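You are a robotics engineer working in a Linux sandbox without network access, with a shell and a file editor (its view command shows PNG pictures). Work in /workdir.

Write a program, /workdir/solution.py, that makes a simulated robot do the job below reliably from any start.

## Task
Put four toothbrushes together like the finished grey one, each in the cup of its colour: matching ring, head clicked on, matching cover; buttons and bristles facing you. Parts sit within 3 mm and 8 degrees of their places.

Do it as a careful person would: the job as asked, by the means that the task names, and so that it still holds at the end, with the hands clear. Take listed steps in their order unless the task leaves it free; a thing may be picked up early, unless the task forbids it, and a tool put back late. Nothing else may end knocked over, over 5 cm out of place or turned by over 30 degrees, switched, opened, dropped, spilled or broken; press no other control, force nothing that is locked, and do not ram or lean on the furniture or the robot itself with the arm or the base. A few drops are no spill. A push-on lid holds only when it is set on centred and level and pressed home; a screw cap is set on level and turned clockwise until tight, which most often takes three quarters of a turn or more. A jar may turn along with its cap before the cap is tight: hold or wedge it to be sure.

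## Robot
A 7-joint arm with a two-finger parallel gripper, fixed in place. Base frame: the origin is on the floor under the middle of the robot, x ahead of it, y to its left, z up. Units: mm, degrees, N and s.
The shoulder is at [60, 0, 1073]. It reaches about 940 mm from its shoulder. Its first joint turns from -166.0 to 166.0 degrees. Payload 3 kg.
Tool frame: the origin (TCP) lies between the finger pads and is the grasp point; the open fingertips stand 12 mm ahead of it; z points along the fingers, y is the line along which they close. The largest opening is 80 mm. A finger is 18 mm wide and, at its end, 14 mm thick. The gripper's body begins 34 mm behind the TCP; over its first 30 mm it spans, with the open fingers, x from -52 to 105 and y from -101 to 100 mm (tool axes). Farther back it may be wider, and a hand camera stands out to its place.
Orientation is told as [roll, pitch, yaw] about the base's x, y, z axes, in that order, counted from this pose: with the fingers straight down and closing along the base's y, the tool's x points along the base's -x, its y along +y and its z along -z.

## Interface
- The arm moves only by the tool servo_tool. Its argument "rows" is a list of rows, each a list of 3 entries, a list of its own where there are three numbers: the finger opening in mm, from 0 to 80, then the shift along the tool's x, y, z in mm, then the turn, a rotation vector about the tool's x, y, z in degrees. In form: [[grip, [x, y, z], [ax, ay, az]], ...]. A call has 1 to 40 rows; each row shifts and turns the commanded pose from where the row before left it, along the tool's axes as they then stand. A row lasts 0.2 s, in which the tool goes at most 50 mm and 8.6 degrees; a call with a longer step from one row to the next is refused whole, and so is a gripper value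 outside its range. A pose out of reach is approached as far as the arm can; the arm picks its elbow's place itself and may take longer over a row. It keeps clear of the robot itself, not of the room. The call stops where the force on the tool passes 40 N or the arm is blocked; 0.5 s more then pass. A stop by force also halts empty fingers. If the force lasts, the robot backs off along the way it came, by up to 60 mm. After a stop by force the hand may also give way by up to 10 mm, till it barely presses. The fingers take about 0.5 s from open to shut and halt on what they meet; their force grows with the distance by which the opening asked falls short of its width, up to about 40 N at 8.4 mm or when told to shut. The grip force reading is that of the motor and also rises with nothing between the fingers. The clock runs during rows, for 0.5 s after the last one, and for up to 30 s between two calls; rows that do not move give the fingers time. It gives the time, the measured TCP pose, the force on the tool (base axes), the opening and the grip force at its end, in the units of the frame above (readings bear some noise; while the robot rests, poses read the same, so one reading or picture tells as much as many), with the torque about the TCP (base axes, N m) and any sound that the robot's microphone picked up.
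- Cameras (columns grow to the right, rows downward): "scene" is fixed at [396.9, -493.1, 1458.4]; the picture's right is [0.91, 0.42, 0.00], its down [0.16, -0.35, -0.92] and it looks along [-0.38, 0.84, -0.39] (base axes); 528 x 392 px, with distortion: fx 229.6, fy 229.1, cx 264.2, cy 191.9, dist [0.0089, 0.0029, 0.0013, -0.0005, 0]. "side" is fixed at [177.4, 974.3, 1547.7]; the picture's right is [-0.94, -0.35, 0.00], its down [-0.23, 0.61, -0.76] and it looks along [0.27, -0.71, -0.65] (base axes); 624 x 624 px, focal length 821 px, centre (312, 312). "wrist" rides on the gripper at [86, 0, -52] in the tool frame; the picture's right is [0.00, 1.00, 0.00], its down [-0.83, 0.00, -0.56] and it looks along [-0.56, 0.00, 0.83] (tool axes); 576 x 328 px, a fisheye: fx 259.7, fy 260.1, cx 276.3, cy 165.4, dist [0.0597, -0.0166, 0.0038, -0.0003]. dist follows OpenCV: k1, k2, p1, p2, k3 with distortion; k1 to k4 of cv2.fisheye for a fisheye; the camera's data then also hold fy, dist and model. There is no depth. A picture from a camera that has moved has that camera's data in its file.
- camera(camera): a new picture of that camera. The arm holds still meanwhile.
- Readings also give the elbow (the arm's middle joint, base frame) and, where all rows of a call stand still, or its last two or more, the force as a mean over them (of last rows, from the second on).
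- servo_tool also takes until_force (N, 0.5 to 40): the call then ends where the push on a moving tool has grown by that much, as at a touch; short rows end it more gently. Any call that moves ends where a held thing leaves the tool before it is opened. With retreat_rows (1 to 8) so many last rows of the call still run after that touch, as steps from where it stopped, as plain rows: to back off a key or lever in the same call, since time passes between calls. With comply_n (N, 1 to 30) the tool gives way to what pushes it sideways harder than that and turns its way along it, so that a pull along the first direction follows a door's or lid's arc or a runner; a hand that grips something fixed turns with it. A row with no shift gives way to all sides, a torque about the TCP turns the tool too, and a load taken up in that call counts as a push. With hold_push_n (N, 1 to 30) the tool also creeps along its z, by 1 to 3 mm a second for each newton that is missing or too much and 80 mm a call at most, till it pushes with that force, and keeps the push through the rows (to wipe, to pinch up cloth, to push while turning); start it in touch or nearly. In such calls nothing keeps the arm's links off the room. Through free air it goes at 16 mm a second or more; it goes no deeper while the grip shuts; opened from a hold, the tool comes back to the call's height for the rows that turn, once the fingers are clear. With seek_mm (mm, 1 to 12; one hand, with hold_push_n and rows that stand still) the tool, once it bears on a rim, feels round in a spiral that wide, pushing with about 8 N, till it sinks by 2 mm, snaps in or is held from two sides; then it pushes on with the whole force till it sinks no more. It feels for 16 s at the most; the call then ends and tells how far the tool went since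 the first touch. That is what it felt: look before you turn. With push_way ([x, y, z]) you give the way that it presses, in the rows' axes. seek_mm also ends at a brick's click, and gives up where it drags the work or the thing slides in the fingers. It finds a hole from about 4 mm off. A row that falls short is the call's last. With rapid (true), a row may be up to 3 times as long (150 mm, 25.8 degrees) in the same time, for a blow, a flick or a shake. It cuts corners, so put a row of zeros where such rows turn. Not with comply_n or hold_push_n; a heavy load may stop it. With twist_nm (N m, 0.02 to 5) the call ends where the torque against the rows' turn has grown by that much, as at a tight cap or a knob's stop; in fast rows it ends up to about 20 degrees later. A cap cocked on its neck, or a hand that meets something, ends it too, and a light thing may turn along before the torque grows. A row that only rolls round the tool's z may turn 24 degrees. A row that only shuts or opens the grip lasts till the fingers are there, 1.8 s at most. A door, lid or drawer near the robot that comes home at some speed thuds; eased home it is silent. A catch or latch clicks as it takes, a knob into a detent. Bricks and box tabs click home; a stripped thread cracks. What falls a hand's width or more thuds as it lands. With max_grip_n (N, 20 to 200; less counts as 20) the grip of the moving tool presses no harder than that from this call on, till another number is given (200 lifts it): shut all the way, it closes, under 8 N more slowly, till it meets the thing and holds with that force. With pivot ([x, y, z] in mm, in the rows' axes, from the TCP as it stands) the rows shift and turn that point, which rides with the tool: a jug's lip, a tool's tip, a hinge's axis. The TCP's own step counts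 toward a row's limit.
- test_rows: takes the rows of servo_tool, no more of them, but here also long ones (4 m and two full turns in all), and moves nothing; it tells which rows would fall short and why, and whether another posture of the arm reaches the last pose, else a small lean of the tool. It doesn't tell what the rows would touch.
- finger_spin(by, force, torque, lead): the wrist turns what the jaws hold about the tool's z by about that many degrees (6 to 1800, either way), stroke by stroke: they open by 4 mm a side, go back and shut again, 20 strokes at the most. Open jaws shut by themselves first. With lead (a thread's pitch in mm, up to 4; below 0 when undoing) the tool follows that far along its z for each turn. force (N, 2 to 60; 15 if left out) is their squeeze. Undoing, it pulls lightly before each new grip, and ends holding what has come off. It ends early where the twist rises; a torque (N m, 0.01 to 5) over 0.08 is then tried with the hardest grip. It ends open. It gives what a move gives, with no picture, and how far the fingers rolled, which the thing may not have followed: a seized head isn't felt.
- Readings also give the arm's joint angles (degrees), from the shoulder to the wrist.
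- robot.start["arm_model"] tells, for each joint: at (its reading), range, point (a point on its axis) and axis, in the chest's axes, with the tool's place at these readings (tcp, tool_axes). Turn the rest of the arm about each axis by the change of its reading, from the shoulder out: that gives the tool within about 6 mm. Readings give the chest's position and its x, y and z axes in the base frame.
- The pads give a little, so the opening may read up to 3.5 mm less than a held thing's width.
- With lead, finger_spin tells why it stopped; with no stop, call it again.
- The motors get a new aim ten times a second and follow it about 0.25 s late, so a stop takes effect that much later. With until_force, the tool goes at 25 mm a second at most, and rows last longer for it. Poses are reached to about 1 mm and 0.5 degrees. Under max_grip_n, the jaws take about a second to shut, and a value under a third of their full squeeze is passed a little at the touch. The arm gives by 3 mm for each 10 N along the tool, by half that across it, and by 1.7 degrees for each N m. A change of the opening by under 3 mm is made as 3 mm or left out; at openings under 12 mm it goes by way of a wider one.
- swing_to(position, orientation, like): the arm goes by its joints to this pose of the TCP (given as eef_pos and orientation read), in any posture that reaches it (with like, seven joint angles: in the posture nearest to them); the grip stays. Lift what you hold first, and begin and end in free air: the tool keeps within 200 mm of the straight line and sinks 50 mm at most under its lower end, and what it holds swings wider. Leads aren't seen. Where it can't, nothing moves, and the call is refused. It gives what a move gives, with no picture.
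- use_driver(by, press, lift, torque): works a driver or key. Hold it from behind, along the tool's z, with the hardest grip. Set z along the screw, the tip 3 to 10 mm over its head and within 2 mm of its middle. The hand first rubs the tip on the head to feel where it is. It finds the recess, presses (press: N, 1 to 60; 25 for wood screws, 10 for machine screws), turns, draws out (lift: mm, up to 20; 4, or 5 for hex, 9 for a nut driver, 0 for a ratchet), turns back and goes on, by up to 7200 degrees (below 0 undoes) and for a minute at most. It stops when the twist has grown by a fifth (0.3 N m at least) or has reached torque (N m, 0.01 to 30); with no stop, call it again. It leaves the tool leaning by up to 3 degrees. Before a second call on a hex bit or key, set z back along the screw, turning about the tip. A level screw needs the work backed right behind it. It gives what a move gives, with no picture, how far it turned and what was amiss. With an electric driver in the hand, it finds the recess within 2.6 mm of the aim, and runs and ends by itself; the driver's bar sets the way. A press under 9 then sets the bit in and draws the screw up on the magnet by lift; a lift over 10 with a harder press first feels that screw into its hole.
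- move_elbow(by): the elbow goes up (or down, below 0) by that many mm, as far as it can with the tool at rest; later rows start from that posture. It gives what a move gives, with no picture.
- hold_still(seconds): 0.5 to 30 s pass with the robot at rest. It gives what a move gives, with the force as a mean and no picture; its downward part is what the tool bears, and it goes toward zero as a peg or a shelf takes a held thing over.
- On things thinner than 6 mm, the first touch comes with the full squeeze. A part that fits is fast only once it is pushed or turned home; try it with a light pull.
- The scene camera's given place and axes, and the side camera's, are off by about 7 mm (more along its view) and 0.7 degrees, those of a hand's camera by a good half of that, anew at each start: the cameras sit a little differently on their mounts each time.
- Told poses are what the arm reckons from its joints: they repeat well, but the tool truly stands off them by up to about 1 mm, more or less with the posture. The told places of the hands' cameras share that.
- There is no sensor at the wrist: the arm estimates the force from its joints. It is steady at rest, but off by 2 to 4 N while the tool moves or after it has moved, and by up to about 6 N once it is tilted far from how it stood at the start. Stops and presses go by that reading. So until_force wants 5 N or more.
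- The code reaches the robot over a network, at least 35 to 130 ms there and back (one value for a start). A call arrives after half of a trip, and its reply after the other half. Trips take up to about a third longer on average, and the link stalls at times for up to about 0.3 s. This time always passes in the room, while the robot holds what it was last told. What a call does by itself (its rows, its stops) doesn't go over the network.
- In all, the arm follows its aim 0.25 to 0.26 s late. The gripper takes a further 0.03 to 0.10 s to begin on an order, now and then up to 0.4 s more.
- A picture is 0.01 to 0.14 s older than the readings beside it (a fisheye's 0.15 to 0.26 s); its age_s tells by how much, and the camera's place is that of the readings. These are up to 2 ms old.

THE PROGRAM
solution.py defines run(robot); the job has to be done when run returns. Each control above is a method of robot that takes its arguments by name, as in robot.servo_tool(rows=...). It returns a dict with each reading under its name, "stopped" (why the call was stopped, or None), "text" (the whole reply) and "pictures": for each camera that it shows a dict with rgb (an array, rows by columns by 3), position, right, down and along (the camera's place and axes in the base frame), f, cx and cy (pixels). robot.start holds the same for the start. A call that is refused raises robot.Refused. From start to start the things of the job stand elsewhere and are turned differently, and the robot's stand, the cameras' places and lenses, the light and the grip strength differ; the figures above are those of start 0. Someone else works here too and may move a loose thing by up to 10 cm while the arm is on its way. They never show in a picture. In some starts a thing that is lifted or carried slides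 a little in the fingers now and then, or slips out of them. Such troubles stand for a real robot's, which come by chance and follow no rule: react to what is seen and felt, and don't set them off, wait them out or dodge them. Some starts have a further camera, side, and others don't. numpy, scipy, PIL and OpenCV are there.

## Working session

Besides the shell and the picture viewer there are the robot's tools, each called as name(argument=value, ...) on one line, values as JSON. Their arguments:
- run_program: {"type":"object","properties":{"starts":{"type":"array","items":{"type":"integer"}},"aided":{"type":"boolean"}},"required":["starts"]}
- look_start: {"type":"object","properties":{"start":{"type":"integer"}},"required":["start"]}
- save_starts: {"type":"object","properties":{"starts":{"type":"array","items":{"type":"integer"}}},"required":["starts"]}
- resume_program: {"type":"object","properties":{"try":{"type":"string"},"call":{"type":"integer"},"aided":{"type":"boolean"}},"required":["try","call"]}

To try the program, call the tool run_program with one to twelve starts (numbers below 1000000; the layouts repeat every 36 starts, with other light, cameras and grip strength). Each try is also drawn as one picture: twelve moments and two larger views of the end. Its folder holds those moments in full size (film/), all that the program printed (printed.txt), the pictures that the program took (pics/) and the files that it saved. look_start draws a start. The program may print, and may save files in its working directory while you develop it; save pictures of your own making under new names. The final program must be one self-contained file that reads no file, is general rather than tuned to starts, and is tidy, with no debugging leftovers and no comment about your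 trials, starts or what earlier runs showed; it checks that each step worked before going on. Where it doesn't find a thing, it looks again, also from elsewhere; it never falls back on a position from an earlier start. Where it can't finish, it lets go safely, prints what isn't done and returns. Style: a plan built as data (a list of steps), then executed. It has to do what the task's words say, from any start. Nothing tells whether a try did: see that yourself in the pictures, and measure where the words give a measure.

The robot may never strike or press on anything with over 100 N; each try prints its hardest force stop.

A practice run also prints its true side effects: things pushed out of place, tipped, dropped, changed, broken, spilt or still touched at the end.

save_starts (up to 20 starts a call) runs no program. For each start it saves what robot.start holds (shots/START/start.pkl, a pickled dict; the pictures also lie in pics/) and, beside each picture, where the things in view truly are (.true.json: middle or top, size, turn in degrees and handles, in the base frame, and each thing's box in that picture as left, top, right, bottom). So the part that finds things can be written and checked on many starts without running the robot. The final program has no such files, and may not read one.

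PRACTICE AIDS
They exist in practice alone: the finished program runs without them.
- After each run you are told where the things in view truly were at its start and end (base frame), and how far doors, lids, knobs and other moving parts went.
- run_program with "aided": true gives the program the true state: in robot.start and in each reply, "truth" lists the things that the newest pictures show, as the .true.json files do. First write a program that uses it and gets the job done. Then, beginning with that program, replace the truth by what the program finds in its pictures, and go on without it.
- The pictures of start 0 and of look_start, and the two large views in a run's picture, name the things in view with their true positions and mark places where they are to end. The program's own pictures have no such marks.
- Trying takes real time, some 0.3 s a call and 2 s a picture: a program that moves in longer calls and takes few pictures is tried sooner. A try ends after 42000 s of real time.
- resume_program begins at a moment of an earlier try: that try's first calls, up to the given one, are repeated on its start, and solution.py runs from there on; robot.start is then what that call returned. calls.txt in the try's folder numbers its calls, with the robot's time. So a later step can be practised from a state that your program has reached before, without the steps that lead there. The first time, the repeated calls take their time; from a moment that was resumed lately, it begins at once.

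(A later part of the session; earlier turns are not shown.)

```bash
cd /workdir && cat src/c_arm.py src/d_room.py
```

```text
# ---------------------------------------------------------------- the arm

DOWN = turn(180 * Y)  # the tool with its fingers down, at no yaw
SHOULDER = np.array([60.0, 0.0, 1073.0])
MIDDLE_YAW = 45  # the yaw, counted from the arm's bearing, with the last joint at mid-range
GENTLE, FIRM = 20, 200  # limits of the grip


class Setback(Exception):
    """Something did not go as it should."""


def tool_pose(position, yaw, tilt=(0, 0, 0)):
    return shift(position) @ turn(tilt) @ turn(yaw * Z) @ DOWN


def tool_terms(pose):
    """The position, yaw and tilt of a pose, with the yaw wound as the last joint can take it."""
    tilt = tilt_between(-Z, pose[:3, 2])
    middle = bearing(pose[:3, 3] - SHOULDER) + MIDDLE_YAW
    return pose[:3, 3], middle + wrap(bearing(-(turn(-tilt) @ pose)[:3, 0]) - middle), tilt


def between(start, goal, step, swing):
    """Poses on the straight way to a goal, at most `step` mm and about `swing` degrees apart."""
    first, last = tool_terms(start), tool_terms(goal)
    length, yaw, tilt = (norm(b - a) for a, b in zip(first, last))
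    count = int(max(length / step, np.hypot(yaw + tilt / 3, tilt) / swing)) + 1
    return [tool_pose(*(a + (b - a) * k / count for a, b in zip(first, last))) for k in range(1, count + 1)]


def wrist_and_elbow(pose):
    """Roughly where the wrist and the elbow are for a tool pose, with the elbow up."""
    along = pose[:3, 2]
    back = pose[:3, 3] - 207 * along
    elbow = SHOULDER + 300 * Z
    for _ in range(2):
        wrist = back + 88 * unit(np.cross(along, np.cross(elbow - back, along)))
        span, way = norm(wrist - SHOULDER), unit(wrist - SHOULDER)
        out = np.clip((span ** 2 + 327 ** 2 - 393 ** 2) / (2 * span), -327, 327)
        elbow = SHOULDER + out * way + np.sqrt(327 ** 2 - out ** 2) * unit(Z - way * way[2])
    return wrist, elbow


def stretch(pose):
    """How far the wrist is from the shoulder; the arm is straight at 720 mm."""
    return norm(wrist_and_elbow(pose)[0] - SHOULDER)


def comfortable(pose):
    """Whether the arm holds this pose well inside its reach and its joints' ranges."""
    wrist, elbow = wrist_and_elbow(pose)
    forearm = unit(wrist - elbow) @ pose[:3, :3]
    position, yaw, _ = tool_terms(pose)
    rolls = wrap(np.array([bearing(-forearm), yaw - bearing(position - SHOULDER)]) - MIDDLE_YAW)
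    return 260 < norm(wrist - SHOULDER) < 695 and abs(rolls).max() < 146 and forearm[2] < .94


def within_reach(pose):
    """The pose, drawn in towards the robot and turned back as far as the arm needs."""
    position, yaw, tilt = tool_terms(pose)
    middle = bearing(position - SHOULDER) + MIDDLE_YAW
    pose = tool_pose(position, np.clip(yaw, middle - 138, middle + 138), tilt)
    while stretch(pose) > 680:
        pose = shift(5 * unit((SHOULDER - position) * (1, 1, 0))) @ pose
    return pose


class Arm:
    def __init__(self, robot):
        self.robot = robot
        self.reading = robot.start
        self.grip = self.opening
        self.squeeze = GENTLE
        self.sounds = ""

    @property
    def pose(self):
        pose = shift(self.reading["eef_pos"])
        pose[:3, :3] = Rotation.from_euler("xyz", self.reading["orientation"], degrees=True).as_matrix()
        return pose @ DOWN

    @property
    def opening(self):
        return float(np.clip(self.reading["gripper_width"], 0, 80))

    def _rows(self, goals, step, swing):
        poses = [self.pose]
        for goal in goals:
            if len(poses) == 1 or not np.allclose(poses[-1], goal):
                poses += between(poses[-1], goal, step, swing) + [goal]
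        changes = [inv(a) @ b for a, b in zip(poses, poses[1:])]
        return [[self.grip, change[:3, 3].tolist(), rotvec_of(change).tolist()] for change in changes]

    def _still(self, count):
        return [[self.grip, [0, 0, 0], [0, 0, 0]]] * count

    def _send(self, rows, **options):
        """Run rows; tells whether they were stopped."""
        for first in range(0, len(rows), 40):
            self.reading = self.robot.servo_tool(rows=rows[first:first + 40], max_grip_n=self.squeeze, **options)
            self.sounds += str(self.reading.get("heard") or "")
            if self.reading["stopped"] or "out of reach" in self.reading["text"]:
                return True
        return False

    def can_reach(self, *goals):
        return "would fall short" not in self.robot.test_rows(rows=self._rows(goals, 300, 60))

    def move(self, *goals, step=40):
        """Go through free air and come to rest."""
        if self._send(self._rows(goals, step, 8) + self._still(2)):
            raise Setback(f"the arm fell short ({self.reading['stopped'] or 'out of reach'})")

    def lower(self, goal, force):
        """Line up over a goal and go slowly down to it, or until a touch of that force.
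        Tells how far above the goal the tool ends."""
        lined_up = shift(max(self.height_over(goal) - 2, 0) * Z) @ goal
        self._send(self._rows([lined_up, goal], 4, 2), until_force=force)
        return self.height_over(goal)

    def height_over(self, pose):
        return self.pose[2, 3] - pose[2, 3]

    def rise(self, height):
        self.move(shift(height * Z) @ self.pose, step=12)

    def set_grip(self, opening, squeeze=GENTLE):
        self.grip, self.squeeze = float(min(opening, 80)), squeeze
        self._send(self._still(4))

    def keep_elbow_up(self):
        usual = wrist_and_elbow(self.pose)[1]
        if norm(usual - self.reading["elbow"]) > 70:
            print("   elbow", round(norm(usual - self.reading["elbow"])), end=" ")
            self.reading = self.robot.move_elbow(by=float(max(usual[2] - self.reading["elbow"][2], 0) + 20))
            print(round(norm(usual - self.reading["elbow"])))


# ---------------------------------------------------------------- room for the hand

def shell(spacing, *ranges):
    """Points over the faces of a box."""
    points = box(*(np.linspace(low, high, int((high - low) / spacing) + 2) for low, high in ranges))
    return points[((points == points[0]) | (points == points[-1])).any(1)]


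HAND_BOXES = np.array([((-19, 19), (-101, 101), (-100, -33)),  # the gripper's body
                       ((-52, -19), (-17, 17), (-100, -43)),  # its plug
                       ((19, 72), (-16, 16), (-100, -69)),  # the camera's stalk
                       ((72, 102), (-15, 15), (-100, -46))])  # the camera
HAND = np.vstack([shell(7, *ranges) for ranges in HAND_BOXES]
                 + [lathe((30, -98), (40, -98), *((50, z) for z in range(-98, -260, -12)))])
FOREARM = shell(12, (-250, 50), (-58, 132), (-55, -20))
GAP = 6  # between an open finger and the part


def fingers(width, opening=0):
    """The room that the fingers take between holding that width and standing open around it."""
    inner, outer = width / 2, max(width / 2 + GAP, opening / 2)
    finger = np.vstack([shell(4, (-9, 9), (inner, outer + 14), (-10, 13)),
                        shell(6, (-11, 11), (inner, outer + 19), (-33, -10))])
    return np.vstack([finger, finger * (1, -1, 1)])


def hand_and_forearm(tool):
    wrist, elbow = wrist_and_elbow(tool)
    ahead = unit(wrist - elbow)
    left = unit(np.cross(ahead, tool[:3, 2]))
    return np.vstack([apply(tool, HAND), wrist + FOREARM @ np.array([ahead, left, np.cross(ahead, left)])])


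class Terrain:
    """The heights of all that stands on the worktop, mm by mm, widened by a few margins."""

    MARGINS = np.array([1, 2, 3, 5, 8, 11, 15])
    SPAN = 480  # from the middle to the edges

    def __init__(self, middle, bodies, blocked):
        self.corner, self.blocked = middle - self.SPAN, blocked
        heights = np.full((2 * self.SPAN,) * 2, middle[2], np.float32)
        for body in sorted(bodies, key=lambda body: body[:, 2].max()):
            outline = cv2.convexHull(np.rint(body - self.corner)[:, 1::-1].astype(np.int32))
            cv2.fillConvexPoly(heights, outline, body[:, 2].max())
        layers = [heights]
        for radius in np.diff(self.MARGINS, prepend=0):
            disc = cv2.getStructuringElement(cv2.MORPH_ELLIPSE, (2 * radius + 1,) * 2)
            layers.append(cv2.dilate(layers[-1], disc))
        self.layers = np.stack(layers[1:], -1)

    def gaps(self, points):
        """How far the lowest of the points is over the terrain, at each margin."""
        cells = np.clip(np.rint(points - self.corner)[:, :2], 0, len(self.layers) - 1).astype(int)
        return (points[:, 2:] - self.layers[cells[:, 0], cells[:, 1]]).min(0)

    def clearance(self, tool, finger_points):
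        """The margin that the hand keeps at a pose, and so on the way straight down to it.
        The fingertips may come down to what is under them."""
        kept = (self.gaps(apply(tool, finger_points)) > -2.5) & (self.gaps(hand_and_forearm(tool)) > self.MARGINS)
        return self.MARGINS[kept].max(initial=0)

    def safe_height(self, tool, load):
        """The lowest height at which the tool, with the points `load`, keeps the widest margin."""
        points = np.vstack([apply(tool, load), hand_and_forearm(tool)])
        return tool[2, 3] - self.gaps(points)[-1] + self.MARGINS[-1]

    def arch(self, start, goal, load):
        """The corners of the shortest arch over everything between two poses."""
        way = [start] + between(start, goal, 8, 4)
        heights = np.array([max(self.safe_height(pose, load), pose[2, 3]) for pose in way])
        corners = [0]
        while corners[-1] < len(way) - 1:
            rises = heights[corners[-1] + 1:] - heights[corners[-1]]
            corners.append(corners[-1] + 1 + np.argmax((rises - 1) / np.arange(1, len(rises) + 1)))
        return [shift((heights[k] - way[k][2, 3]) * Z) @ way[k] for k in corners]

    def route(self, start, goal, load, front):
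        """A short, low way between two poses that stays within reach: direct, or round by the front."""
        best, least = None, np.inf
        for detour in (0, 70, 140):
            stops = [start] + [shift(detour * front) @ pose for pose in (start, goal) if detour] + [goal]
            corners = [corner for a, b in zip(stops, stops[1:]) for corner in self.arch(a, b, load)] + [goal]
            legs = np.diff([pose[:3, 3] for pose in [start] + corners], axis=0)
            beyond = max(max(stretch(pose) - 708, 260 - stretch(pose), 0) for pose in corners)
            cost = norm(legs, axis=1).sum() + abs(legs[:, 2]).sum() / 2 + 100 * beyond
            if cost < least:
                best, least = corners, cost
        return best


# ---------------------------------------------------------------- choosing grasps

# Where a part can be pinched: the TCP's pose in the part's frame before the hand leans about its
# closing axis, the width there, and a cost that is low where the pinch is deep and sure. A pinch
# that is not `exact` may turn the part, so it only serves to set it aside.
Pinch = namedtuple("Pinch", "pose width cost exact", defaults=(True,))
PINCHES = {
    "handle": [Pinch(tool_pose(height * Z, spin), width, cost) for spin in range(0, 360, 15)
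               for height, width, cost in ((133.5, 23, 25), (116, 26.5, 3), (106, 27, 0))
               if height > 110 or abs(spin % 180 - 90) <= 45],
    "ring": [Pinch(tool_pose(4.5 * Z, spin), 19, 0) for spin in range(0, 360, 10)],
    "head": [Pinch(tool_pose(height * Z, spin), 12.5, (height - 68) + (spin - 90) / 10)
             for height in (68, 76) for spin in (90, 270)],
    "fallen head": [Pinch(tool_pose(74 * Z, spin), 22, 0) for spin in (90, 270)],
    "cover": [Pinch(tool_pose(height * Z, spin), 17.5 if spin % 180 else 20.8, (height - 16) / 2)
              for height in (16, 23) for spin in range(0, 360, 90)]
    + [Pinch(shift(14.4 * Z) @ turn(side * X), 28.8, 6) for side in (90, -90)]
    + [Pinch(tool_pose(height * Z, spin), 27, height / 2, False)
       for height in (16, 23) for spin in range(0, 360, 15) if spin % 90],
}
Move = namedtuple("Move", "cost hold width exact goal")  # `hold` is the tool's pose in the part's frame
Goal = namedtuple("Goal", "cost pose")


def is_near(a, b, distance, angle):
    change = inv(a) @ b
    return norm(change[:3, 3]) < distance and norm(rotvec_of(change)) < angle


def tilt_cost(tool):
    return (np.degrees(np.arccos(np.clip(-tool[2, 2], -1, 1))) / 15) ** 2 if tool[2, 2] < -.35 else np.inf


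def awkwardness(tool, finger_points, terrain):
    """The cost of bringing the tool to a pose: it grows with tilt, wrist roll and lack of room."""
    if tilt_cost(tool) == np.inf or not comfortable(tool):
        return np.inf
    position, yaw, _ = tool_terms(tool)
    roll = yaw - bearing(position - SHOULDER) - MIDDLE_YAW / 2
    room = terrain.clearance(tool, finger_points)
    failed = sum(is_near(tool, pose, 10, 25) for pose in terrain.blocked)
    return 40 / room + tilt_cost(tool) + (roll / 100) ** 2 + 25 * failed if room else np.inf


def leans(part, pinch):
    """The leans of the hand about its closing axis at which it stays clear of the part itself."""
    outline = np.vstack([np.linspace(body, body * (1, 1, 0) + body[:, 2].min() * Z, 8).reshape(-1, 3)
                         for body in part.shape.pieces + part.shape.extras])
    for lean in range(-180, 180, 10 if part.upright else 5):
        hold = pinch.pose @ turn(lean * Y)
        if tilt_cost(part.pose @ hold) < np.inf:
            points = apply(inv(hold), outline)[:, None]
            if not ((HAND_BOXES[..., 0] < points) & (points < HAND_BOXES[..., 1])).all(2).any():
                yield lean


def picks(part, terrain):
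    """The ways to take hold of a part where it is, the best first."""
    lowest = min(body[:, 2].min() for body in part.bodies)
    found = []
    for pinch in PINCHES["fallen head" if part.tint == "pale" else part.kind]:
        finger_points = fingers(pinch.width)
        square = part.pose @ pinch.pose
        up = unit(Z - square[:3, 1] * square[2, 1])  # along the pads
        if up[2] < .8 or not (pinch.exact or part.upright):
            continue
        for lean, raised in itertools.product(leans(part, pinch), (0, 3)):
            tool = square @ turn(lean * Y)
            lift = raised + max(0, lowest + .5 - apply(tool, finger_points)[:, 2].min()) / up[2]
            tool = shift(lift * up) @ tool
            cost = pinch.cost + lift / 3 + raised + awkwardness(tool, finger_points, terrain)
            if lift < 13 and cost < np.inf:
                found.append(Move(cost, inv(part.pose) @ tool, pinch.width, pinch.exact, None))
    return sorted(found, key=lambda move: move.cost)


def moves(ways, goals, terrain):
    """Those of the ways to take hold that also serve at one of the goals, the best first."""
    found, bound = [], np.inf
    for pick in ways:
        finger_points = fingers(pick.width)
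        for goal in goals:
            cost, tool = pick.cost + goal.cost, goal.pose @ pick.hold
            if cost + tilt_cost(tool) < bound:
                found.append(pick._replace(cost=cost + awkwardness(tool, finger_points, terrain), goal=goal.pose))
                bound = min(bound, found[-1].cost)
    return sorted((move for move in found if move.cost < np.inf), key=lambda move: move.cost)


def least_cost(options):
    return options[0].cost if options else np.inf


def seats(part, below):
    """All the poses in which a part sits right on the one below it."""
    spins = {"ring": range(0, 360, 15), "cover": (0, 180)}.get(part.kind, (0,))
    return [Goal(0, part.seat_on(below) @ turn(spin * Z)) for spin in spins]
```

```bash
cd /workdir && cat src/e_scene.py
```

```text
# ---------------------------------------------------------------- the scene

FOUND = .45  # the share of its outline by which a part counts as seen
BOARD_THICKNESS = 8
CUP_PITCH = 50

# The leans at which a part may be let go, and their costs: from a small one it rights itself.
SET_DOWN = {"handle": ((0, 0), (90, 90)), "ring": ((0, 0), (35, 3), (90, 60)),
            "head": ((0, 0), (90, 90)), "cover": ((0, 0), (13, 3), (90, 60), (120, 63))}


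def is_seen(part):
    return part.match > FOUND * (.5 if part.colour == "white" else 1)


def is_taken(place, parts, margin=2):
    """Whether one of the parts is at a place."""
    for part in parts:
        width, _, length = part.shape.size
        local = apply(inv(part.pose), place)
        if norm(local - np.clip(local[2], 0, length) * Z) < width / 2 + margin:
            return True
    return False


def is_next(part, stack):
    return KINDS.index(part.kind) == len(stack) and part.colour in (stack[0].colour, "white")


def row_frame(parts):
    """A frame in the middle of a row of parts, with y square to it and away from the robot."""
    feet = np.array([part.foot for part in parts])
    middle = np.append(feet[:, :2].mean(0), np.median(feet[:, 2]))
    across = np.cross(Z, np.linalg.svd(feet - middle)[2][0])
    return shift(middle) @ turn((bearing(across * np.sign(across @ (middle - SHOULDER))) - 90) * Z)


def find_handles(views, spot):
    """One standing handle of each colour, all at one level."""
    points = spot + lattice(*[np.arange(-450, 451, 6)] * 2, np.arange(-200, 201, 8))
    handles = []
    for colour, share in zip(COLOURS, votes(views, points, COLOURS) ** 2):
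        trials = [recognise("handle", colour, place, STANDING, views)
                  for place in peaks(share, points, (0, 12), 135)[:6]]
        if trials and best_of(trials).match > .35:
            handles.append(best_of(trials))
    return handles if len(handles) == 4 and np.ptp([handle.foot[2] for handle in handles]) < 25 else None


def find_cups(views, spot):
    """One cup of each colour, known by its rim and by standing in a row with the others."""
    points = spot + lattice(*[np.arange(-400, 401, 3)] * 2, np.arange(18, 55, 4))
    rims = [peaks(share, points, (13, 19), 4)[:6] for share in votes(views, points, COLOURS) ** 2]
    for row in itertools.product(*rims):
        cups = [Part("cup", colour, shift(rim - 24 * Z)) for colour, rim in zip(COLOURS, row)]
        along, across, _ = apply(inv(row_frame(cups)), np.array(row)).T
        pitches = np.diff(np.sort(along)) / CUP_PITCH
        if np.ptp(across) < 8 and pitches.sum() < 4.2 and abs(pitches - np.rint(pitches).clip(1)).max() < .15:
            return cups
    return None


def agreement(views, points):
    """How well the fine detail of the views agrees at each point of a lattice: high on a surface."""
    total, energy, count = np.zeros((3,) + points.shape[:-1], np.float32)
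    for view in views:
        level = np.log(view.rgb.mean(2, dtype=np.float32) + 10)
        detail = np.tanh((cv2.GaussianBlur(level, (0, 0), 1.2) - cv2.GaussianBlur(level, (0, 0), 3)) / .04)
        pixels = view.project(points)
        shown = view.shows(pixels)
        seen = shown * sample(detail, pixels)
        total += seen
        energy += seen ** 2
        count += shown
    shared, whole = (ndimage.uniform_filter(a, (7, 7, 1))
                     for a in (total ** 2 - energy, (energy + .05 * count) * (count - 1)))
    return shared / (whole + 4)


class Scene:
    """What the pictures have shown: the parts, and all that the hand has to keep clear of."""

    def __init__(self, arm):
        self.arm = arm
        self.camera = Camera(arm.robot.start["pictures"]["wrist"], arm.pose)
        self.stacks = {}  # for each colour: the cup, then what is fitted on it
        self.loose = []
        self.frame = None  # in the middle of the work, on the board's top, y away from the robot
        self.half_width = self.board = None
        self.fixtures = []
        self.first_sight = [], []  # the first views, and the parts as they stood in them
        self.blocked = []  # tool poses that the fingers did not get down to

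    # -- looking

    def look(self):
        picture = self.arm.robot.camera(camera="wrist")["pictures"]["wrist"]
        return View(picture, self.arm.opening, self.camera)

    def look_from(self, position, yaw):
        """A picture from high up, from as near to the position as the arm easily gets."""
        self.arm.move(within_reach(tool_pose(position, yaw)))
        return self.look()

    def survey(self):
        """Pictures of the whole work area from the front, from above and from behind."""
        rows = ((-230, 0, (-1, -.33, .33, 1)), (-80, 35, (1, .33, -.33, -1)),
                (40, 85, (-1.2, -.4, .4, 1)), (130, 160, (.5, -.4)))
        views = []
        for depth, angle, stations in rows:
            for station in stations:
                yaw = bearing(self.frame[:3, 1]) + (angle if angle > 90 else angle * np.sign(station))
                lens = apply(self.frame, np.array([station * self.half_width, depth, 290]))
                views.append(self.look_from(lens + 87 * heading(yaw), yaw))
        return views

    def find_work(self):
        """Look around for four colours side by side, then make out the handles and cups there."""
        position, yaw, _ = tool_terms(self.arm.pose)
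        lookout = np.append(position[:2], max(position[2], SHOULDER[2] + 120))
        self.arm.move(tool_pose(lookout, yaw))
        views = []
        for turns in ((-45, 45), (0, -90), (90, 150)):
            glances = [self.look_from(lookout, bearing(lookout - SHOULDER) + angle) for angle in turns]
            self.camera.learn_cast(glances)
            mixed = np.min([[cv2.GaussianBlur(view.tint(colour) * view.clear, (0, 0), 14)
                             for view in glances] for colour in COLOURS], axis=0)
            k, row, column = np.unravel_index(mixed.argmax(), mixed.shape)
            ray = glances[k].ray(np.array([column, row]))
            spot = glances[k].pose[:3, 3] + ray * 330 / max(-ray[2], .4)
            over, outward = np.append(spot[:2], lookout[2]), bearing(spot - SHOULDER)
            views += glances + [self.look_from(over - 150 * heading(outward + angle), outward + angle / 2)
                                for angle in (55, 0, -55)]
            self.camera.learn_cast(views[-3:])
            self.camera.learn_place(views)
            handles = find_handles(views, spot)
            cups = handles and find_cups(views, np.append(spot[:2], handles[0].foot[2]))
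            if cups:
                return handles, cups
        raise Setback("no handles and cups are to be seen")

    # -- the first survey

    def explore(self):
        handles, cups = self.find_work()
        self.set_frame(handles, cups)
        views = self.survey()
        self.camera.learn_cast(views)
        self.camera.learn_place(views)
        fit(handles, views, LEVEL, (9, 7, 5, 3, 2, 2), calibrate=True)
        fit(cups, views, LEVEL, (9, 7, 5, 3, 2))
        self.set_frame(handles, cups)
        self.stacks = {cup.colour: [cup] for cup in cups}
        self.loose = list(handles)
        self.find_board(views)
        self.find_missing(views)
        fit([part for part in self.loose if part.kind != "head"], views, LEVEL, (3, 2, 2), calibrate=True)
        fit(cups, views, LEVEL, (3, 2, 2))
        self.set_frame(handles, cups)
        for part in self.loose:
            if part.shape.marks:
                self.square_up(part, views)
                self.fixtures.append(apply(part.pose, lathe((18 if part.kind == "handle" else 3, 15))))
        self.find_rack(cups, views)
        self.find_clutter(row_frame(handles), views)
        if not self.missing():
            self.first_sight = views, [replace(part) for part in self.parts]

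    def set_frame(self, handles, cups):
        row = row_frame(handles)
        feet = apply(inv(row), np.array([part.foot for part in handles + cups]))
        self.frame = row @ shift((feet.min(0) + feet.max(0)) * (.5, .5, 0))
        self.half_width = np.ptp(feet[:, 0]) / 2

    def area(self, cell, heights, rim=150):
        width = self.half_width + rim
        return apply(self.frame, lattice(np.arange(-width, width, cell), np.arange(-250, 250, cell), heights))

    def square_up(self, part, views):
        """Find which way a standing part faces; nearly square to the row counts as square."""
        face(part, views)
        if part.upright and norm(rotvec_of(inv(self.frame) @ part.pose)) < (10 if part.kind == "handle" else 25):
            part.pose = moved_to(self.frame, part.foot)

    def find_board(self, views):
        points = self.area(2, (0,))[:, :, 0]
        labels, _ = ndimage.label(ndimage.binary_opening(votes(views, points, ["wood"])[0] > .4, iterations=3))
        wood = points[labels == np.bincount(labels[labels > 0]).argmax()]
        corners = cv2.boxPoints(cv2.minAreaRect(wood[:, :2].astype(np.float32)))
        self.board = np.column_stack([corners, np.full(4, self.frame[2, 3])])

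    def on_board(self, point):
        """How far a point is inside the board's edge."""
        return cv2.pointPolygonTest(self.board[:, :2].astype(np.float32), point[:2].tolist(), True)

    def find_rack(self, cups, views):
        """Line the cups up, and add the rack and the finished brush, which fills its darkest free place."""
        rack = row_frame(cups)
        along = np.array([apply(inv(rack), cup.foot)[0] for cup in cups])
        places = np.rint((along - along[0]) / CUP_PITCH) * CUP_PITCH
        places -= places.mean()
        for cup, place in zip(cups, places):
            cup.pose = rack @ shift(place * X)

        def brightness(place):
            axis = apply(rack, box((place,), (0,), range(20, 135, 5)))
            return np.median([sample(view.rgb, view.project(axis)) for view in nearest_views(views, axis[10], 8)])

        spare = [place + side * CUP_PITCH for place in places for side in (-1, 1)]
        model = min((place for place in spare if abs(places - place).min() > 1), key=brightness)
        ends = min(model, *places) - 30, max(model, *places) + 30
        self.fixtures.append(apply(rack, box(ends, (-40, 40), (0,))))
        pose = rack @ shift(model * X)
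        for kind, shape in SHAPES.items():
            pose = pose @ shift(shape.seat)
            self.fixtures += Part(kind, "grey", pose).bodies
        nearest_first = sorted(zip(abs(places - model), COLOURS))
        self.stacks = {colour: self.stacks[colour] for _, colour in nearest_first}

    def find_clutter(self, row, views):
        """Whatever stands on the worktop behind the row of handles counts as a fixture."""
        known = self.terrain()
        points = self.area(2.5, np.arange(-14, 240, 6), rim=170)
        points = points[:, apply(inv(row), points[0, :, 0])[:, 1] > 50]
        share = agreement(views, points)
        surface = (share > .48) & (share == ndimage.maximum_filter(share, (3, 3, 9)))
        for point in points[surface & (points[..., 2] > self.frame[2, 3] + 12)]:
            if known.gaps(point[None])[-1] > 12:
                self.fixtures.append(point + lathe((7 + (point[2] - self.frame[2, 3]) / 10, 6)))

    # -- keeping track of the parts

    @property
    def parts(self):
        return self.loose + [part for stack in self.stacks.values() for part in stack]

    def terrain(self, parts=None, without=()):
        parts = self.parts if parts is None else parts
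        bodies = [body for part in parts if part not in without for body in part.bodies]
        return Terrain(self.frame[:3, 3] - BOARD_THICKNESS * Z, [self.board] + self.fixtures + bodies, self.blocked)

    def moves(self, part, goals, stack=(), parts=None):
        """The grasps that take a part from where it is to one of the goals, on that stack."""
        own = self.stack_of(part)
        ways = [pick for pick in picks(part, self.terrain(parts, own)) if pick.exact or not stack]
        return moves(ways, goals, self.terrain(parts, [*own, *stack]))

    def missing(self):
        """The kind and colour of each part whose place is not known."""
        wanted = Counter((kind, "white" if kind == "head" else colour)
                         for kind in ("handle", "cover", "ring", "head") for colour in COLOURS)
        return list((wanted - Counter((part.kind, part.colour) for part in self.parts)).elements())

    def free_places(self, kind, tint, views):
        """Where something of a tint and about a part's size shows that is not accounted for."""
        points, size = self.area(3, np.arange(-12, 45, 3)), SHAPES[kind].size
        places = peaks(votes(views, points, [tint])[0], points, (0, size[0] / 2), min(size))
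        return [place for place in places if not (is_taken(place, self.parts) or self.is_background(place, tint))]

    def is_background(self, place, tint):
        """Whether a place had that tint already when all parts were known to be elsewhere."""
        views, parts = self.first_sight
        return views and votes(views, place[None], [tint]).item() > .5 and not is_taken(place, parts, 12)

    def candidates(self, kind, colour, views):
        """Batches of fits of such a part: first as it would normally rest, then as if fallen."""
        places = self.free_places(kind, colour, views)
        if kind in RESTING:
            yield [recognise(kind, colour, place, RESTING[kind], views) for place in places[:4]]
            return
        middles = [np.append(place[:2], self.frame[2, 3] + SHAPES[kind].size[2] / 2)
                   for place in places if kind == "handle" or self.on_board(place) > 12]
        yield [recognise(kind, colour, middle, [moved_to(self.frame, 0 * X)], views) for middle in middles[:6]]
        if kind == "head":
            places = self.free_places(kind, "pale", views)
        yield [recognise_fallen(kind, colour, place, views) for place in places[:6]]

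    def find_missing(self, views):
        """Search the views for each part whose place is not known."""
        for kind, colour in self.missing():
            for batch in self.candidates(kind, colour, views):
                found = [part for part in batch if is_seen(part) and not is_taken(part.centre, self.parts)]
                if found:
                    self.loose.append(best_of(found))
                    self.refit(self.loose[-1], views)
                    break

    def refit(self, part, views):
        views = nearest_views(views, part.centre, 10)
        settle(part, views)
        if part.upright and not part.small:
            self.square_up(part, views)

    def review(self):
        """Survey again: follow what has shifted, and search for what is no longer in its place."""
        self.update(self.survey())

    def update(self, views):
        self.find_board(views)
        for part in self.loose:
            self.refit(part, views)
        print("   lost", [str(part) for part in self.loose if not is_seen(part)])
        self.loose = [part for part in self.loose if is_seen(part)]
        self.find_missing(views)
        for stack, (kind, colour) in itertools.product(self.stacks.values(), self.missing()):
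            part = Part(kind, colour, stack[-1].pose @ shift(SHAPES[kind].seat))
            if is_next(part, stack) and rate(part, nearest_views(views, part.centre, 8)) > FOUND / 2:
                stack.append(part)

    def stack_of(self, part):
        return next((stack for stack in self.stacks.values() if part in stack), [part])

    @staticmethod
    def track(stack, view):
        """Follow a brush's handle in a close view; gives the shift."""
        seen = replace(stack[1])
        fit([seen], [view], (.3, .3, .01, .01, .01, .01))
        offset = seen.foot - stack[1].foot
        print("   track", round(seen.match, 2), offset.round(1))
        if seen.match < FOUND / 2 or norm(offset) > 3:
            return 0 * offset
        for part in stack[1:]:
            part.pose = shift(offset) @ part.pose
        return offset

    def resting_poses(self, part):
        """Goals for a part on the emptiest spots of the board: upright if the hand can manage it."""
        others = [body for other in self.parts if other is not part for body in other.bodies]
        others = np.vstack(others + self.fixtures + [stack[0].foot + 230 * Z for stack in self.stacks.values()])
        spots = [spot for spot in self.area(12, (0,)).reshape(-1, 3) if self.on_board(spot) > 25]
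        spots.sort(key=lambda spot: -(norm((others - spot)[:, :2], axis=1) - (others[:, 2] - spot[2]) / 3).min())
        up = part.pose[2, :3]
        lean = norm(tilt_between(up, Z + 1e-6 * X))
        sides = [X, Y, -X, -Y] if lean > 150 else [unit(np.cross(up, Z))]
        goals = []
        for spot, (angle, cost), side, spin in itertools.product(spots[:9:4], SET_DOWN[part.kind], sides, range(0, 360, 30)):
            placed = replace(part, pose=turn(spin * Z) @ turn(min(angle, lean) * side))
            under = np.append(placed.centre[:2], min(body[:, 2].min() for body in placed.bodies))
            goals.append(Goal(cost, shift(spot - under) @ placed.pose))
        return goals
```

```bash
cd /workdir && cat src/f_work.py; cat devsolution.py; cat dv.py; cat lg.py tl.py pv.py ed.py
```

```text
# ---------------------------------------------------------------- the skills

HOVER = 50  # the hand pauses this far above a grasp or a seat
TOUCH = 6
EMPTY = 1.5  # shut fingers read less than this


class Worker:
    """Carries out the steps of a plan."""

    def __init__(self, robot):
        self.arm = Arm(robot)
        self.scene = Scene(self.arm)
        self.held = self.hold = None  # the part in the fingers, and the tool's pose in its frame
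        self.faults = []

    # -- getting about

    def load(self):
        """The fingers and what they hold, as points in the tool frame; the part may slide down."""
        points = [fingers(*sorted((self.arm.grip, self.arm.opening)))]
        for body in replace(self.held, pose=inv(self.hold)).bodies if self.held else []:
            points += [body, body + 10 * Z]
        return np.vstack(points)

    def travel(self, goal):
        self.arm.keep_elbow_up()
        self.arm.move(*self.scene.terrain().route(self.arm.pose, goal, self.load(), -self.scene.frame[:3, 1]))

    def in_sight(self, part, tool, terrain):
        lens = (tool @ self.scene.camera.mount)[:3, 3]
        return terrain.gaps(np.linspace(part.centre, lens, 60)[8:])[3] > 0

    def look_at(self, part, yaws, offset=HOVER * Z):
        """A close picture of a part, from whichever of the yaws gives the best view."""
        terrain, around = self.scene.terrain(), self.scene.terrain(without=self.scene.stack_of(part))
        options = []
        for yaw in yaws:
            tool = tool_pose(part.centre + offset, yaw)
            for _ in range(3):
                tool = within_reach(tool)
                tool[2, 3] = max(tool[2, 3], terrain.safe_height(tool, self.load()))
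            options.append((norm(tool[:3, 3] - part.centre) + 300 * (not self.in_sight(part, tool, around))
                            + 3 * abs(wrap(tool_terms(tool)[1] - yaw)), tool))
        self.travel(min(options, key=lambda option: option[0])[1])
        return self.scene.look()

    # -- picking up

    def choose(self, part, goals, stack=()):
        for move in self.scene.moves(part, goals, stack)[:20]:
            stops = [shift(height * Z) @ pose @ move.hold for pose in (part.pose, move.goal)
                     for height in (HOVER, 0, HOVER)]
            if self.arm.can_reach(*stops):
                self.arm.grip = move.width + 2 * GAP
                return move
        raise Setback("there is no room to grasp it")

    def fetch(self, part, goals, stack=()):
        """Look at a part closely and lift it in a grasp that suits one of the goals; gives that goal."""
        move = self.choose(part, goals(), stack)
        if part.upright:
            sides = [tool_terms(part.pose @ move.hold)[1] + np.array([70, -70, 110, -110])]
        else:
            sides = [bearing(part.axis) + angle + np.array([0, 25, -25])
                     for angle in ((0, 180) if part.small else (90, 270))]
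        views = [self.look_at(part, yaws) for yaws in sides]
        around = self.scene.terrain(without=[part])
        for _ in range(3):
            grasp = part.pose @ move.hold
            self.travel(shift(HOVER * Z) @ grasp)
            views.append(self.scene.look())
            settle(part, views)
            clear = [view for view in views if self.in_sight(part, view.tool, around)] or views
            if rate(part, clear[-1:]) < FOUND / 2:
                raise Setback("it is not where it was")
            if is_near(grasp, part.pose @ move.hold, 4, 8):
                break
            move = self.choose(part, goals(), stack)
        else:
            raise Setback("its pose stays unclear")
        print("   grasp", round(move.cost), round(move.hold[2, 3]), [(round(t[1]), round(norm(t[2]))) for t in (tool_terms(part.pose @ move.hold), tool_terms(move.goal @ move.hold))])
        self.pinch(part, move)
        # Closing has centred the part between the pads and squared it to them.
        slip = (inv(part.pose @ move.hold) @ self.arm.pose)[:3, 3] * (1, 0, 1)
        self.held, self.hold = part, move.hold @ shift(slip)
        self.scene.loose.remove(part)
        self.arm.rise(HOVER)
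        self.check_hold(self.scene.look())
        return move.goal

    def pinch(self, part, move):
        grasp = part.pose @ move.hold
        if all(self.arm.lower(shift(height * Z) @ grasp, TOUCH) + height > 3 for height in (25, 0, 0)):
            self.scene.blocked.append(grasp)
            raise Setback("something is in the way of the fingers")
        self.arm.set_grip(0)
        least = move.width - 1.8 if part.kind == "cover" and move.exact else move.width * .4
        print("   w", self.arm.opening)
        if not least < self.arm.opening < move.width + 2.2:
            raise Setback(f"the fingers closed to {self.arm.opening:.0f} mm")
        if not part.small:
            self.arm.set_grip(0, FIRM)

    def check_hold(self, view):
        """See how the part sits in the fingers now; it may have slid down or swung. Tells whether
        it seems askew beyond that."""
        if self.arm.opening < EMPTY:
            raise Setback("it slipped out of the fingers")
        if self.held.kind == "handle" or self.held.tint == "pale":
            return False
        expected = replace(self.held, pose=view.tool @ inv(self.hold))
        axes = turn(tilt_between(view.tool[:3, 2], -Z)) @ view.tool
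        trials = [replace(expected, pose=shift(-slide * Z) @ expected.pose)
                  for slide in np.arange(0, min(expected.shape.size[2], 30), 4)]
        fit(trials, [view], (.1, .1, 2, .05, 1, .05), (8, 5, 3, 2, 2), axes, held=True)
        seen = best_of(trials)
        if seen.match > max(FOUND / 3, rate(expected, [view], held=True)) and norm(seen.foot - expected.foot) > 1.5:
            print("   hold", round(seen.match, 2), round(rate(expected, [view], held=True), 2), ((seen.foot - expected.foot) @ axes[:3, :3]).round(1), rotvec_of(inv(view.tool) @ seen.pose @ self.hold).round(1))
            self.hold = inv(seen.pose) @ view.tool
        return seen.small and seen.match < FOUND

    # -- putting down

    def release(self):
        self.held = None
        self.arm.set_grip(self.arm.opening + 2 * GAP)
        self.arm.rise(HOVER)

    def slide_on(self, seat):
        """Lower the held part onto its seat; where it lands on the rim, feel around for the way in."""
        entry = self.held.shape.entry
        around = [radius * heading(angle) for radius in (2, 4) for angle in range(0, 360, 120 // radius)]
        self.arm.lower(shift((entry + 6) * Z) @ seat @ self.hold, TOUCH)
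        for attempt, offset in enumerate([0 * X] * 2 + around):
            for enough in (3, entry - 7):
                short = self.arm.lower(shift(offset - 8 * Z) @ seat @ self.hold, TOUCH + 2) - 8
                print("   short", round(short, 1))
                if short < enough:
                    return
            if attempt:
                self.arm.move(shift(offset + (short + 4) * Z) @ seat @ self.hold, step=4)
            elif self.check_hold(self.scene.look()):
                break
        raise Setback("it does not go on")

    def click(self):
        """Press down, harder and harder, until a click is heard; tells whether it is."""
        for force in (20, 28, 34):
            self.arm.lower(shift(-28 * Z) @ self.arm.pose, force)
            print("   push", force, self.arm.sounds)
            if "snap" in self.arm.sounds or "click" in self.arm.sounds:
                return True
        return False

    def sits_right(self, part, view):
        seen = replace(part)
        freedom = (.2, .2, 20, .02, .02, 30) if part.small else (.5, .5, .5, .02, .02, .02)
        fit([seen], [view], freedom, WIDE)
        error = inv(part.pose) @ seen.pose
        print("   seen", round(seen.match, 2), error[:3, 3].round(1), rotvec_of(error).round(0))
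        return seen.match > FOUND / 3 and abs(error[2, 3]) < 3 and norm(rotvec_of(error)) < 8

    def put_down(self, spot):
        self.travel(shift(HOVER * Z) @ spot @ self.hold)
        self.check_hold(self.scene.look())
        for _ in range(2):
            if self.arm.lower(shift(-8 * Z) @ spot @ self.hold, TOUCH) < 11:
                break
        self.held.pose = levelled(replace(self.held, pose=spot)).pose
        self.scene.loose.append(self.held)
        self.release()

    # -- the steps

    def explore(self):
        self.scene.explore()

    def review(self):
        self.withdraw()
        self.scene.review()

    def fit_on(self, part, colour):
        stack = self.scene.stacks[colour]
        seat = self.fetch(part, lambda: seats(part, stack[-1]), stack)
        self.travel(shift(HOVER * Z) @ seat @ self.hold)
        view = self.scene.look()
        self.check_hold(view)
        if part.kind in ("ring", "head"):
            seat = shift(self.scene.track(stack, view)) @ seat
        self.arm.sounds = ""
        self.slide_on(seat)
        if self.arm.opening < EMPTY:
            raise Setback("it slipped out of the fingers")
        if part.kind == "head" and not self.click():
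            self.faults.append(f"the {colour} brush's head has not clicked")
        part.pose = part.seat_on(stack[-1])
        self.release()
        if not self.sits_right(part, self.scene.look()):
            raise Setback("it is not seen in its place")
        stack.append(part)

    def square(self, colour):
        """Look at a handle from the front and turn it in its cup until its button faces the robot."""
        cup, handle, *_ = stack = self.scene.stacks[colour]
        back = cup.pose[:3, 1]
        for _ in range(4):
            view = self.look_at(handle, [bearing(back)], 95 * Z - 60 * back)
            self.scene.track(stack, view)
            spin, right = spin_error(handle, view), handle.pose
            print("   spin", round(spin, 1))
            if abs(spin) < 4.5:
                return
            handle.pose = right @ turn(spin * Z)
            try:
                move = self.choose(handle, [Goal(0, right)])
                self.travel(shift(HOVER * Z) @ handle.pose @ move.hold)
                self.pinch(handle, move)
                self.arm.move(right @ move.hold)
                self.release()
            finally:
                handle.pose = right
        self.faults.append(f"the {colour} brush may not face the front")

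    def set_aside(self, part):
        """Stand a part on a free spot of the board; a small one may take several goes."""
        for _ in range(3 if part.small else 1):
            self.put_down(self.fetch(part, lambda: self.scene.resting_poses(part)))
            if part.upright:
                return

    def put_back(self):
        if self.held and self.arm.opening > EMPTY:
            self.put_down(self.held.pose)

    def withdraw(self):
        """Set down whatever is still held, open the fingers and go up over everything."""
        if self.held and self.arm.opening > EMPTY:
            self.arm.lower(shift(-self.arm.height_over(self.scene.frame) * Z) @ self.arm.pose, TOUCH)
        self.held = None
        if self.arm.grip == 0:
            self.arm.set_grip(self.arm.opening + 2 * GAP)
        position, yaw, _ = tool_terms(self.arm.pose)
        self.travel(within_reach(tool_pose(np.append(position[:2], self.scene.frame[2, 3] + 290), yaw)))
        self.arm.grip = 80.0


# ---------------------------------------------------------------- the plan

# `purpose` is the colour of a brush and the kind of part that it is about to get.
Step = namedtuple("Step", "action arguments purpose", defaults=((), None))
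Option = namedtuple("Option", "cost colour part aside")
EASY = 18  # a move that costs more is worth avoiding
PATIENCE = 8  # so many steps may be spent on one purpose
LAG = .8  # each brush is built so many parts behind its neighbour, which leaves room for the hand


def best_option(scene, stack, worlds):
    """The easiest way to get a brush its next part. `worlds` has the parts as they stand before each
    fit so far, and `aside` tells before which of those the part is to be set aside, if at all."""
    colour = stack[0].colour
    options = [Option(np.inf, colour, None, None)]
    choice = [part for part in scene.loose if part in worlds[-1] and is_next(part, stack)]
    for part in sorted(choice, key=lambda part: norm(part.foot - stack[0].foot)):
        if part.upright:
            cost = least_cost(scene.moves(part, seats(part, stack[-1]), stack, worlds[-1]))
            options.append(Option(cost, colour, part, None))
            if cost < EASY:
                break
        if part.small or not part.upright or options[-1].cost == np.inf:
            for moment in reversed(range(0 if part.small else len(worlds) - 1, len(worlds))):
                cost = least_cost(picks(part, scene.terrain(worlds[moment], [part])))
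                options.append(Option(cost + EASY, colour, part, moment))
    return min(options, key=lambda option: option.cost)


def make_plan(scene, spent):
    """The steps that are left, up to where the scene has to be surveyed again."""
    stacks = {colour: list(stack) for colour, stack in scene.stacks.items()}
    worlds, stages = [scene.parts], []
    while due := [stack for stack in stacks.values()
                  if KINDS[len(stack):] and spent[stack[0].colour, KINDS[len(stack)]] < PATIENCE]:
        due.sort(key=lambda stack: len(stack) + LAG * list(stacks).index(stack[0].colour))
        options = (best_option(scene, stack, worlds) for stack in due)
        cost, colour, part, aside = next((option for option in options if option.part), (0, due[0][0].colour, None, None))
        stack = stacks[colour]
        purpose = colour, KINDS[len(stack)]
        print(f"{colour[0]}{purpose[1][:2]}:{cost:.0f}" + ("" if aside is None else f"@{aside}"), end=" ")
        stages.append([])
        if aside is not None:
            stages[aside].insert(0, Step(Worker.set_aside, (part,), purpose))
        if part is None or aside is not None and not part.small:
            stages[-1].append(Step(Worker.review, (), purpose))
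            break
        if part.kind == "head":
            stages[-1].append(Step(Worker.square, (colour,), purpose))
        stages[-1].append(Step(Worker.fit_on, (part, colour), purpose))
        stack.append(replace(part, pose=part.seat_on(stack[-1])))
        worlds.append([stack[-1] if other is part else other for other in worlds[-1]])
    print()
    return sum(stages, [])


def execute(plan, worker, spent):
    """Carry out steps until one goes wrong; tells whether all went well."""
    for action, arguments, purpose in plan:
        spent[purpose] += 1
        print(action.__name__, *arguments, worker.arm.robot.n)
        try:
            action(worker, *arguments)
        except (Setback, worker.arm.robot.Refused) as trouble:
            print("SETBACK", worker.arm.robot.n, action.__name__.replace("_", " "), *arguments[:1], "-", trouble)
            return False
    return True


def run(robot):
    worker, spent = Worker(robot), Counter()
    if not execute([Step(Worker.explore)], worker, spent):
        print("Not done: the parts were not found.")
        return
    while plan := make_plan(worker.scene, spent):
        if not execute(plan, worker, spent):
            execute([Step(Worker.put_back)], worker, spent)
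            execute([Step(Worker.review)], worker, spent)
    execute([Step(Worker.withdraw)], worker, spent)
    for colour, stack in worker.scene.stacks.items():
        if KINDS[len(stack):]:
            worker.faults.append(f"the {colour} brush lacks its {', '.join(KINDS[len(stack):])}")
    for fault in worker.faults:
        print(f"Not done: {fault}.")
import sys; sys.path.insert(0,'/workdir')
import sol,rec,traceback,numpy
def run(robot):
    sys.stdout=open('log.txt','w',buffering=1); numpy.set_printoptions(suppress=True,linewidth=200,legacy='1.25')
    try: sol.run(rec.Recorder(robot))
    except Exception: print(traceback.format_exc())
"""dev helpers on recordings"""
import build,sys,time,pickle,glob,rec
from sol import *
import sol
np.set_printoptions(suppress=True,linewidth=200,precision=2,legacy='1.25')
L=pickle.load(open('/workdir/layouts.pkl','rb'))
def cmp(p,s,truth=None):
    c=p.foot+p.axis*(165.5/2 if p.kind=='handle' else p.shape.size[2]/2)
    if p.kind=='head': c=c-p.pose[:3,1]*2.5
    T=[t for t in (truth or L[s%36]) if p.kind in t['name']]
    if not T: return c
    t=min(T,key=lambda t:norm(t['centre']-c)); return '%s tilt %.0f/%d yaw %.0f/%d'%((c-t['centre']).round(1),np.degrees(np.arccos(min(1,p.axis[2]))),t['tilt'],bearing(p.pose[:3,0]),t['yaw'])
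def overlay(v,p,size=50,k=6,held=False,reach=2):
    c=v.project(p.centre); o=c-size/2
    im=cv2.warpAffine(v.rgb,np.array([[k,0,-o[0]*k],[0,k,-o[1]*k]],float),(int(size*k),int(size*k)),flags=cv2.INTER_CUBIC)
    for col,piece in [(p.tint,b) for b in p.shape.pieces+(p.shape.extras if p.tint=='pale' else [])]+[m[:2] for m in p.shape.marks if p.kind=='head' and facing(p,m,v)>.3]:
        P,q,n=v.outline(apply(p.pose,piece)); e,ok=v.edges(q,n,col,reach); w=held|((P-p.foot)@p.axis>p.shape.hidden)
        for a,b,f,ww in zip(q,q+e[:,None]*n,ok,w):
            cv2.circle(im,((a-o)*k).astype(int),1,(255,255,255) if ww else (0,0,0),-1)
            if f and ww: cv2.circle(im,((b-o)*k).astype(int),1,(255,0,0),-1)
    return im
def save(rows,f='/workdir/v/s.png'):
    from PIL import Image
    rows=[np.hstack(r) if isinstance(r,list) else r for r in rows]; w=max(r.shape[1] for r in rows)
    Image.fromarray(np.vstack([np.pad(r,((0,0),(0,w-r.shape[1]),(0,0))) for r in rows])).save(f)
def scene(run,stop=None):
    sc=Scene(Arm(rec.Player(run,stop))); sc.seen=[]; look=sc.look
    def lk(): v=look(); v.n=sc.arm.robot.n; sc.seen.append(v); return v
    sc.look=lk; return sc
def hmap(t,k=1):
    H=t.layers[...,0]-t.layers.min(); im=cv2.applyColorMap(np.clip(16*H**.5,0,255).astype(np.uint8),cv2.COLORMAP_TURBO)[...,::-1]
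    im=cv2.warpAffine(np.ascontiguousarray(im.transpose(1,0,2)[::-1]),cv2.getRotationMatrix2D((500,500),45,1),(1000,1000))[240:760,110:890]
    return cv2.resize(im,None,fx=k,fy=k)
def explored(run,fresh=False):
    """(scene after explore, {call: View}, calls)"""
    import os; f=run+'/sc.pkl'
    if fresh or not os.path.exists(f):
        sc=scene(run); sc.explore(); del sc.look,sc.seen; [v._tints.clear() for v in sc.first_sight[0]]; sc.arm=None; pickle.dump(sc,open(f,'wb'))
    sc=pickle.load(open(f,'rb')); C=rec.read(run); V={}; w=80
    for i,(n,kw,r) in enumerate(C):
        w=r.get('gripper_width',w)
        if n=='camera': V[i]=View(r['pictures']['wrist'],w,sc.camera); V[i].truth=r.get('truth')
    return sc,V,C
def get(sc,name): return [p for p in sc.parts if str(p)==name][0]
"""compact log: lg.py [-s] RUN...  (-s: only steps with setbacks)"""
import sys,re
for r in [a for a in sys.argv[1:] if a[0]!='-']:
    s=open(r+'/log.txt').read()
    s=s.replace('[0. 0. 0.] ','').replace('\n   ',' | ').replace('fit_on ','').replace('; the commanded pose is now the measured one','').replace(' (the readings are from after the stop)','')
    s=re.sub(r' \[[-\d.]+, [-\d.]+, ([-\d.]+)\]',r'',s); s=re.sub(r'(?<![\d])-?0\.(?=[ \]])','0',s); s=re.sub(r'(?<![\d])0\.(?=\d)','.',s); s=re.sub(' +',' ',s).replace('[ ','[').replace(' ]',']').replace(' [0 0 0]','')
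    s=re.sub(r'\nSETBACK (\d+) [a-z ]+ -',r' !!\1',s); s=re.sub(r'\n(put_back|withdraw) \d+(?=\n)','',s); s=re.sub(r'\nreview \d+ \| lost \[\]','',s); s=re.sub(r'\n[\d\.inf ]*(?=\n)','',s)
    print('==',r)
    for l in s.split('\n'):
        if '-s' not in sys.argv or '!!' in l or 'Not' in l or 'Error' in l or 'lost' in l: print(l if len(l)<330 else l[:200]+' ... '+l[-110:])
"""timeline of a recording: tl.py RUN [from [to]] ; -c only changes of truth"""
import sys,rec,numpy as np
np.set_printoptions(suppress=True,linewidth=200,precision=1,legacy='1.25')
a=[x for x in sys.argv[1:] if x[0]!='-']; C=rec.read(a[0]); lo=int(a[1]) if len(a)>1 else 0; hi=int(a[2]) if len(a)>2 else 9999
known=[]
for i,(n,kw,r) in enumerate(C):
    show=lo<=i<=hi
    if show and '-c' not in sys.argv:
        if 'eef_pos' in r: print(i,n[:5],len(kw.get('rows',[])),kw.get('until_force',''),'t',r['t'],r['eef_pos'],r['orientation'],'F',r['ft_force'],'w',r['gripper_width'],r['grasp_force'],r.get('stopped') or '',r.get('heard') or '')
        else: print(i,n, r.get('would fall short',''))
    elif show and (r.get('heard') or r.get('stopped') and 'until_force' not in kw): print(i,r.get('heard'),r.get('stopped'))
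    for t in r.get('truth',[]) if n in('camera','start') else []:
        if not any(k in t['name'] for k in('handle','ring','cover','head')): continue
        c=np.array(t.get('centre',t.get('middle')))
        if not any(k==t['name'] and np.linalg.norm(c-p)<1.8 and abs(y-t['yaw'])<2.5 for k,p,y in known):
            known.append((t['name'],c,t['yaw']))
            if show and i>38: print('     ',i,t['name'],c,{k:v for k,v in t.items() if k in('yaw','tilt')})
"""pv.py RUN n n n ... : wrist pictures of those calls"""
import sys,rec,numpy as np,cv2
from PIL import Image
C=rec.read(sys.argv[1]); ims=[]
for n in sys.argv[2:]:
    im=C[int(n)][2]['pictures']['wrist']['rgb'].copy(); cv2.putText(im,n,(5,20),0,.6,(255,255,0),2); ims.append(im)
k=2 if len(ims) in(2,4) else min(3,len(ims))
while len(ims)%k: ims.append(ims[0]*0)
Image.fromarray(np.vstack([np.hstack(ims[i:i+k]) for i in range(0,len(ims),k)])).save('v/s.png')
def sub(f,*pairs):
    f='/workdir/src/'+f; s=open(f).read()
    for a,b in zip(pairs[::2],pairs[1::2]):
        if isinstance(a,tuple):
            i=s.index(a[0]); j=s.index(a[1],i+1) if a[1] else len(s); s=s[:i]+b+s[j:]
        else:
            assert s.count(a)==1,(s.count(a),a); s=s.replace(a,b)
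    open(f,'w').write(s)
```

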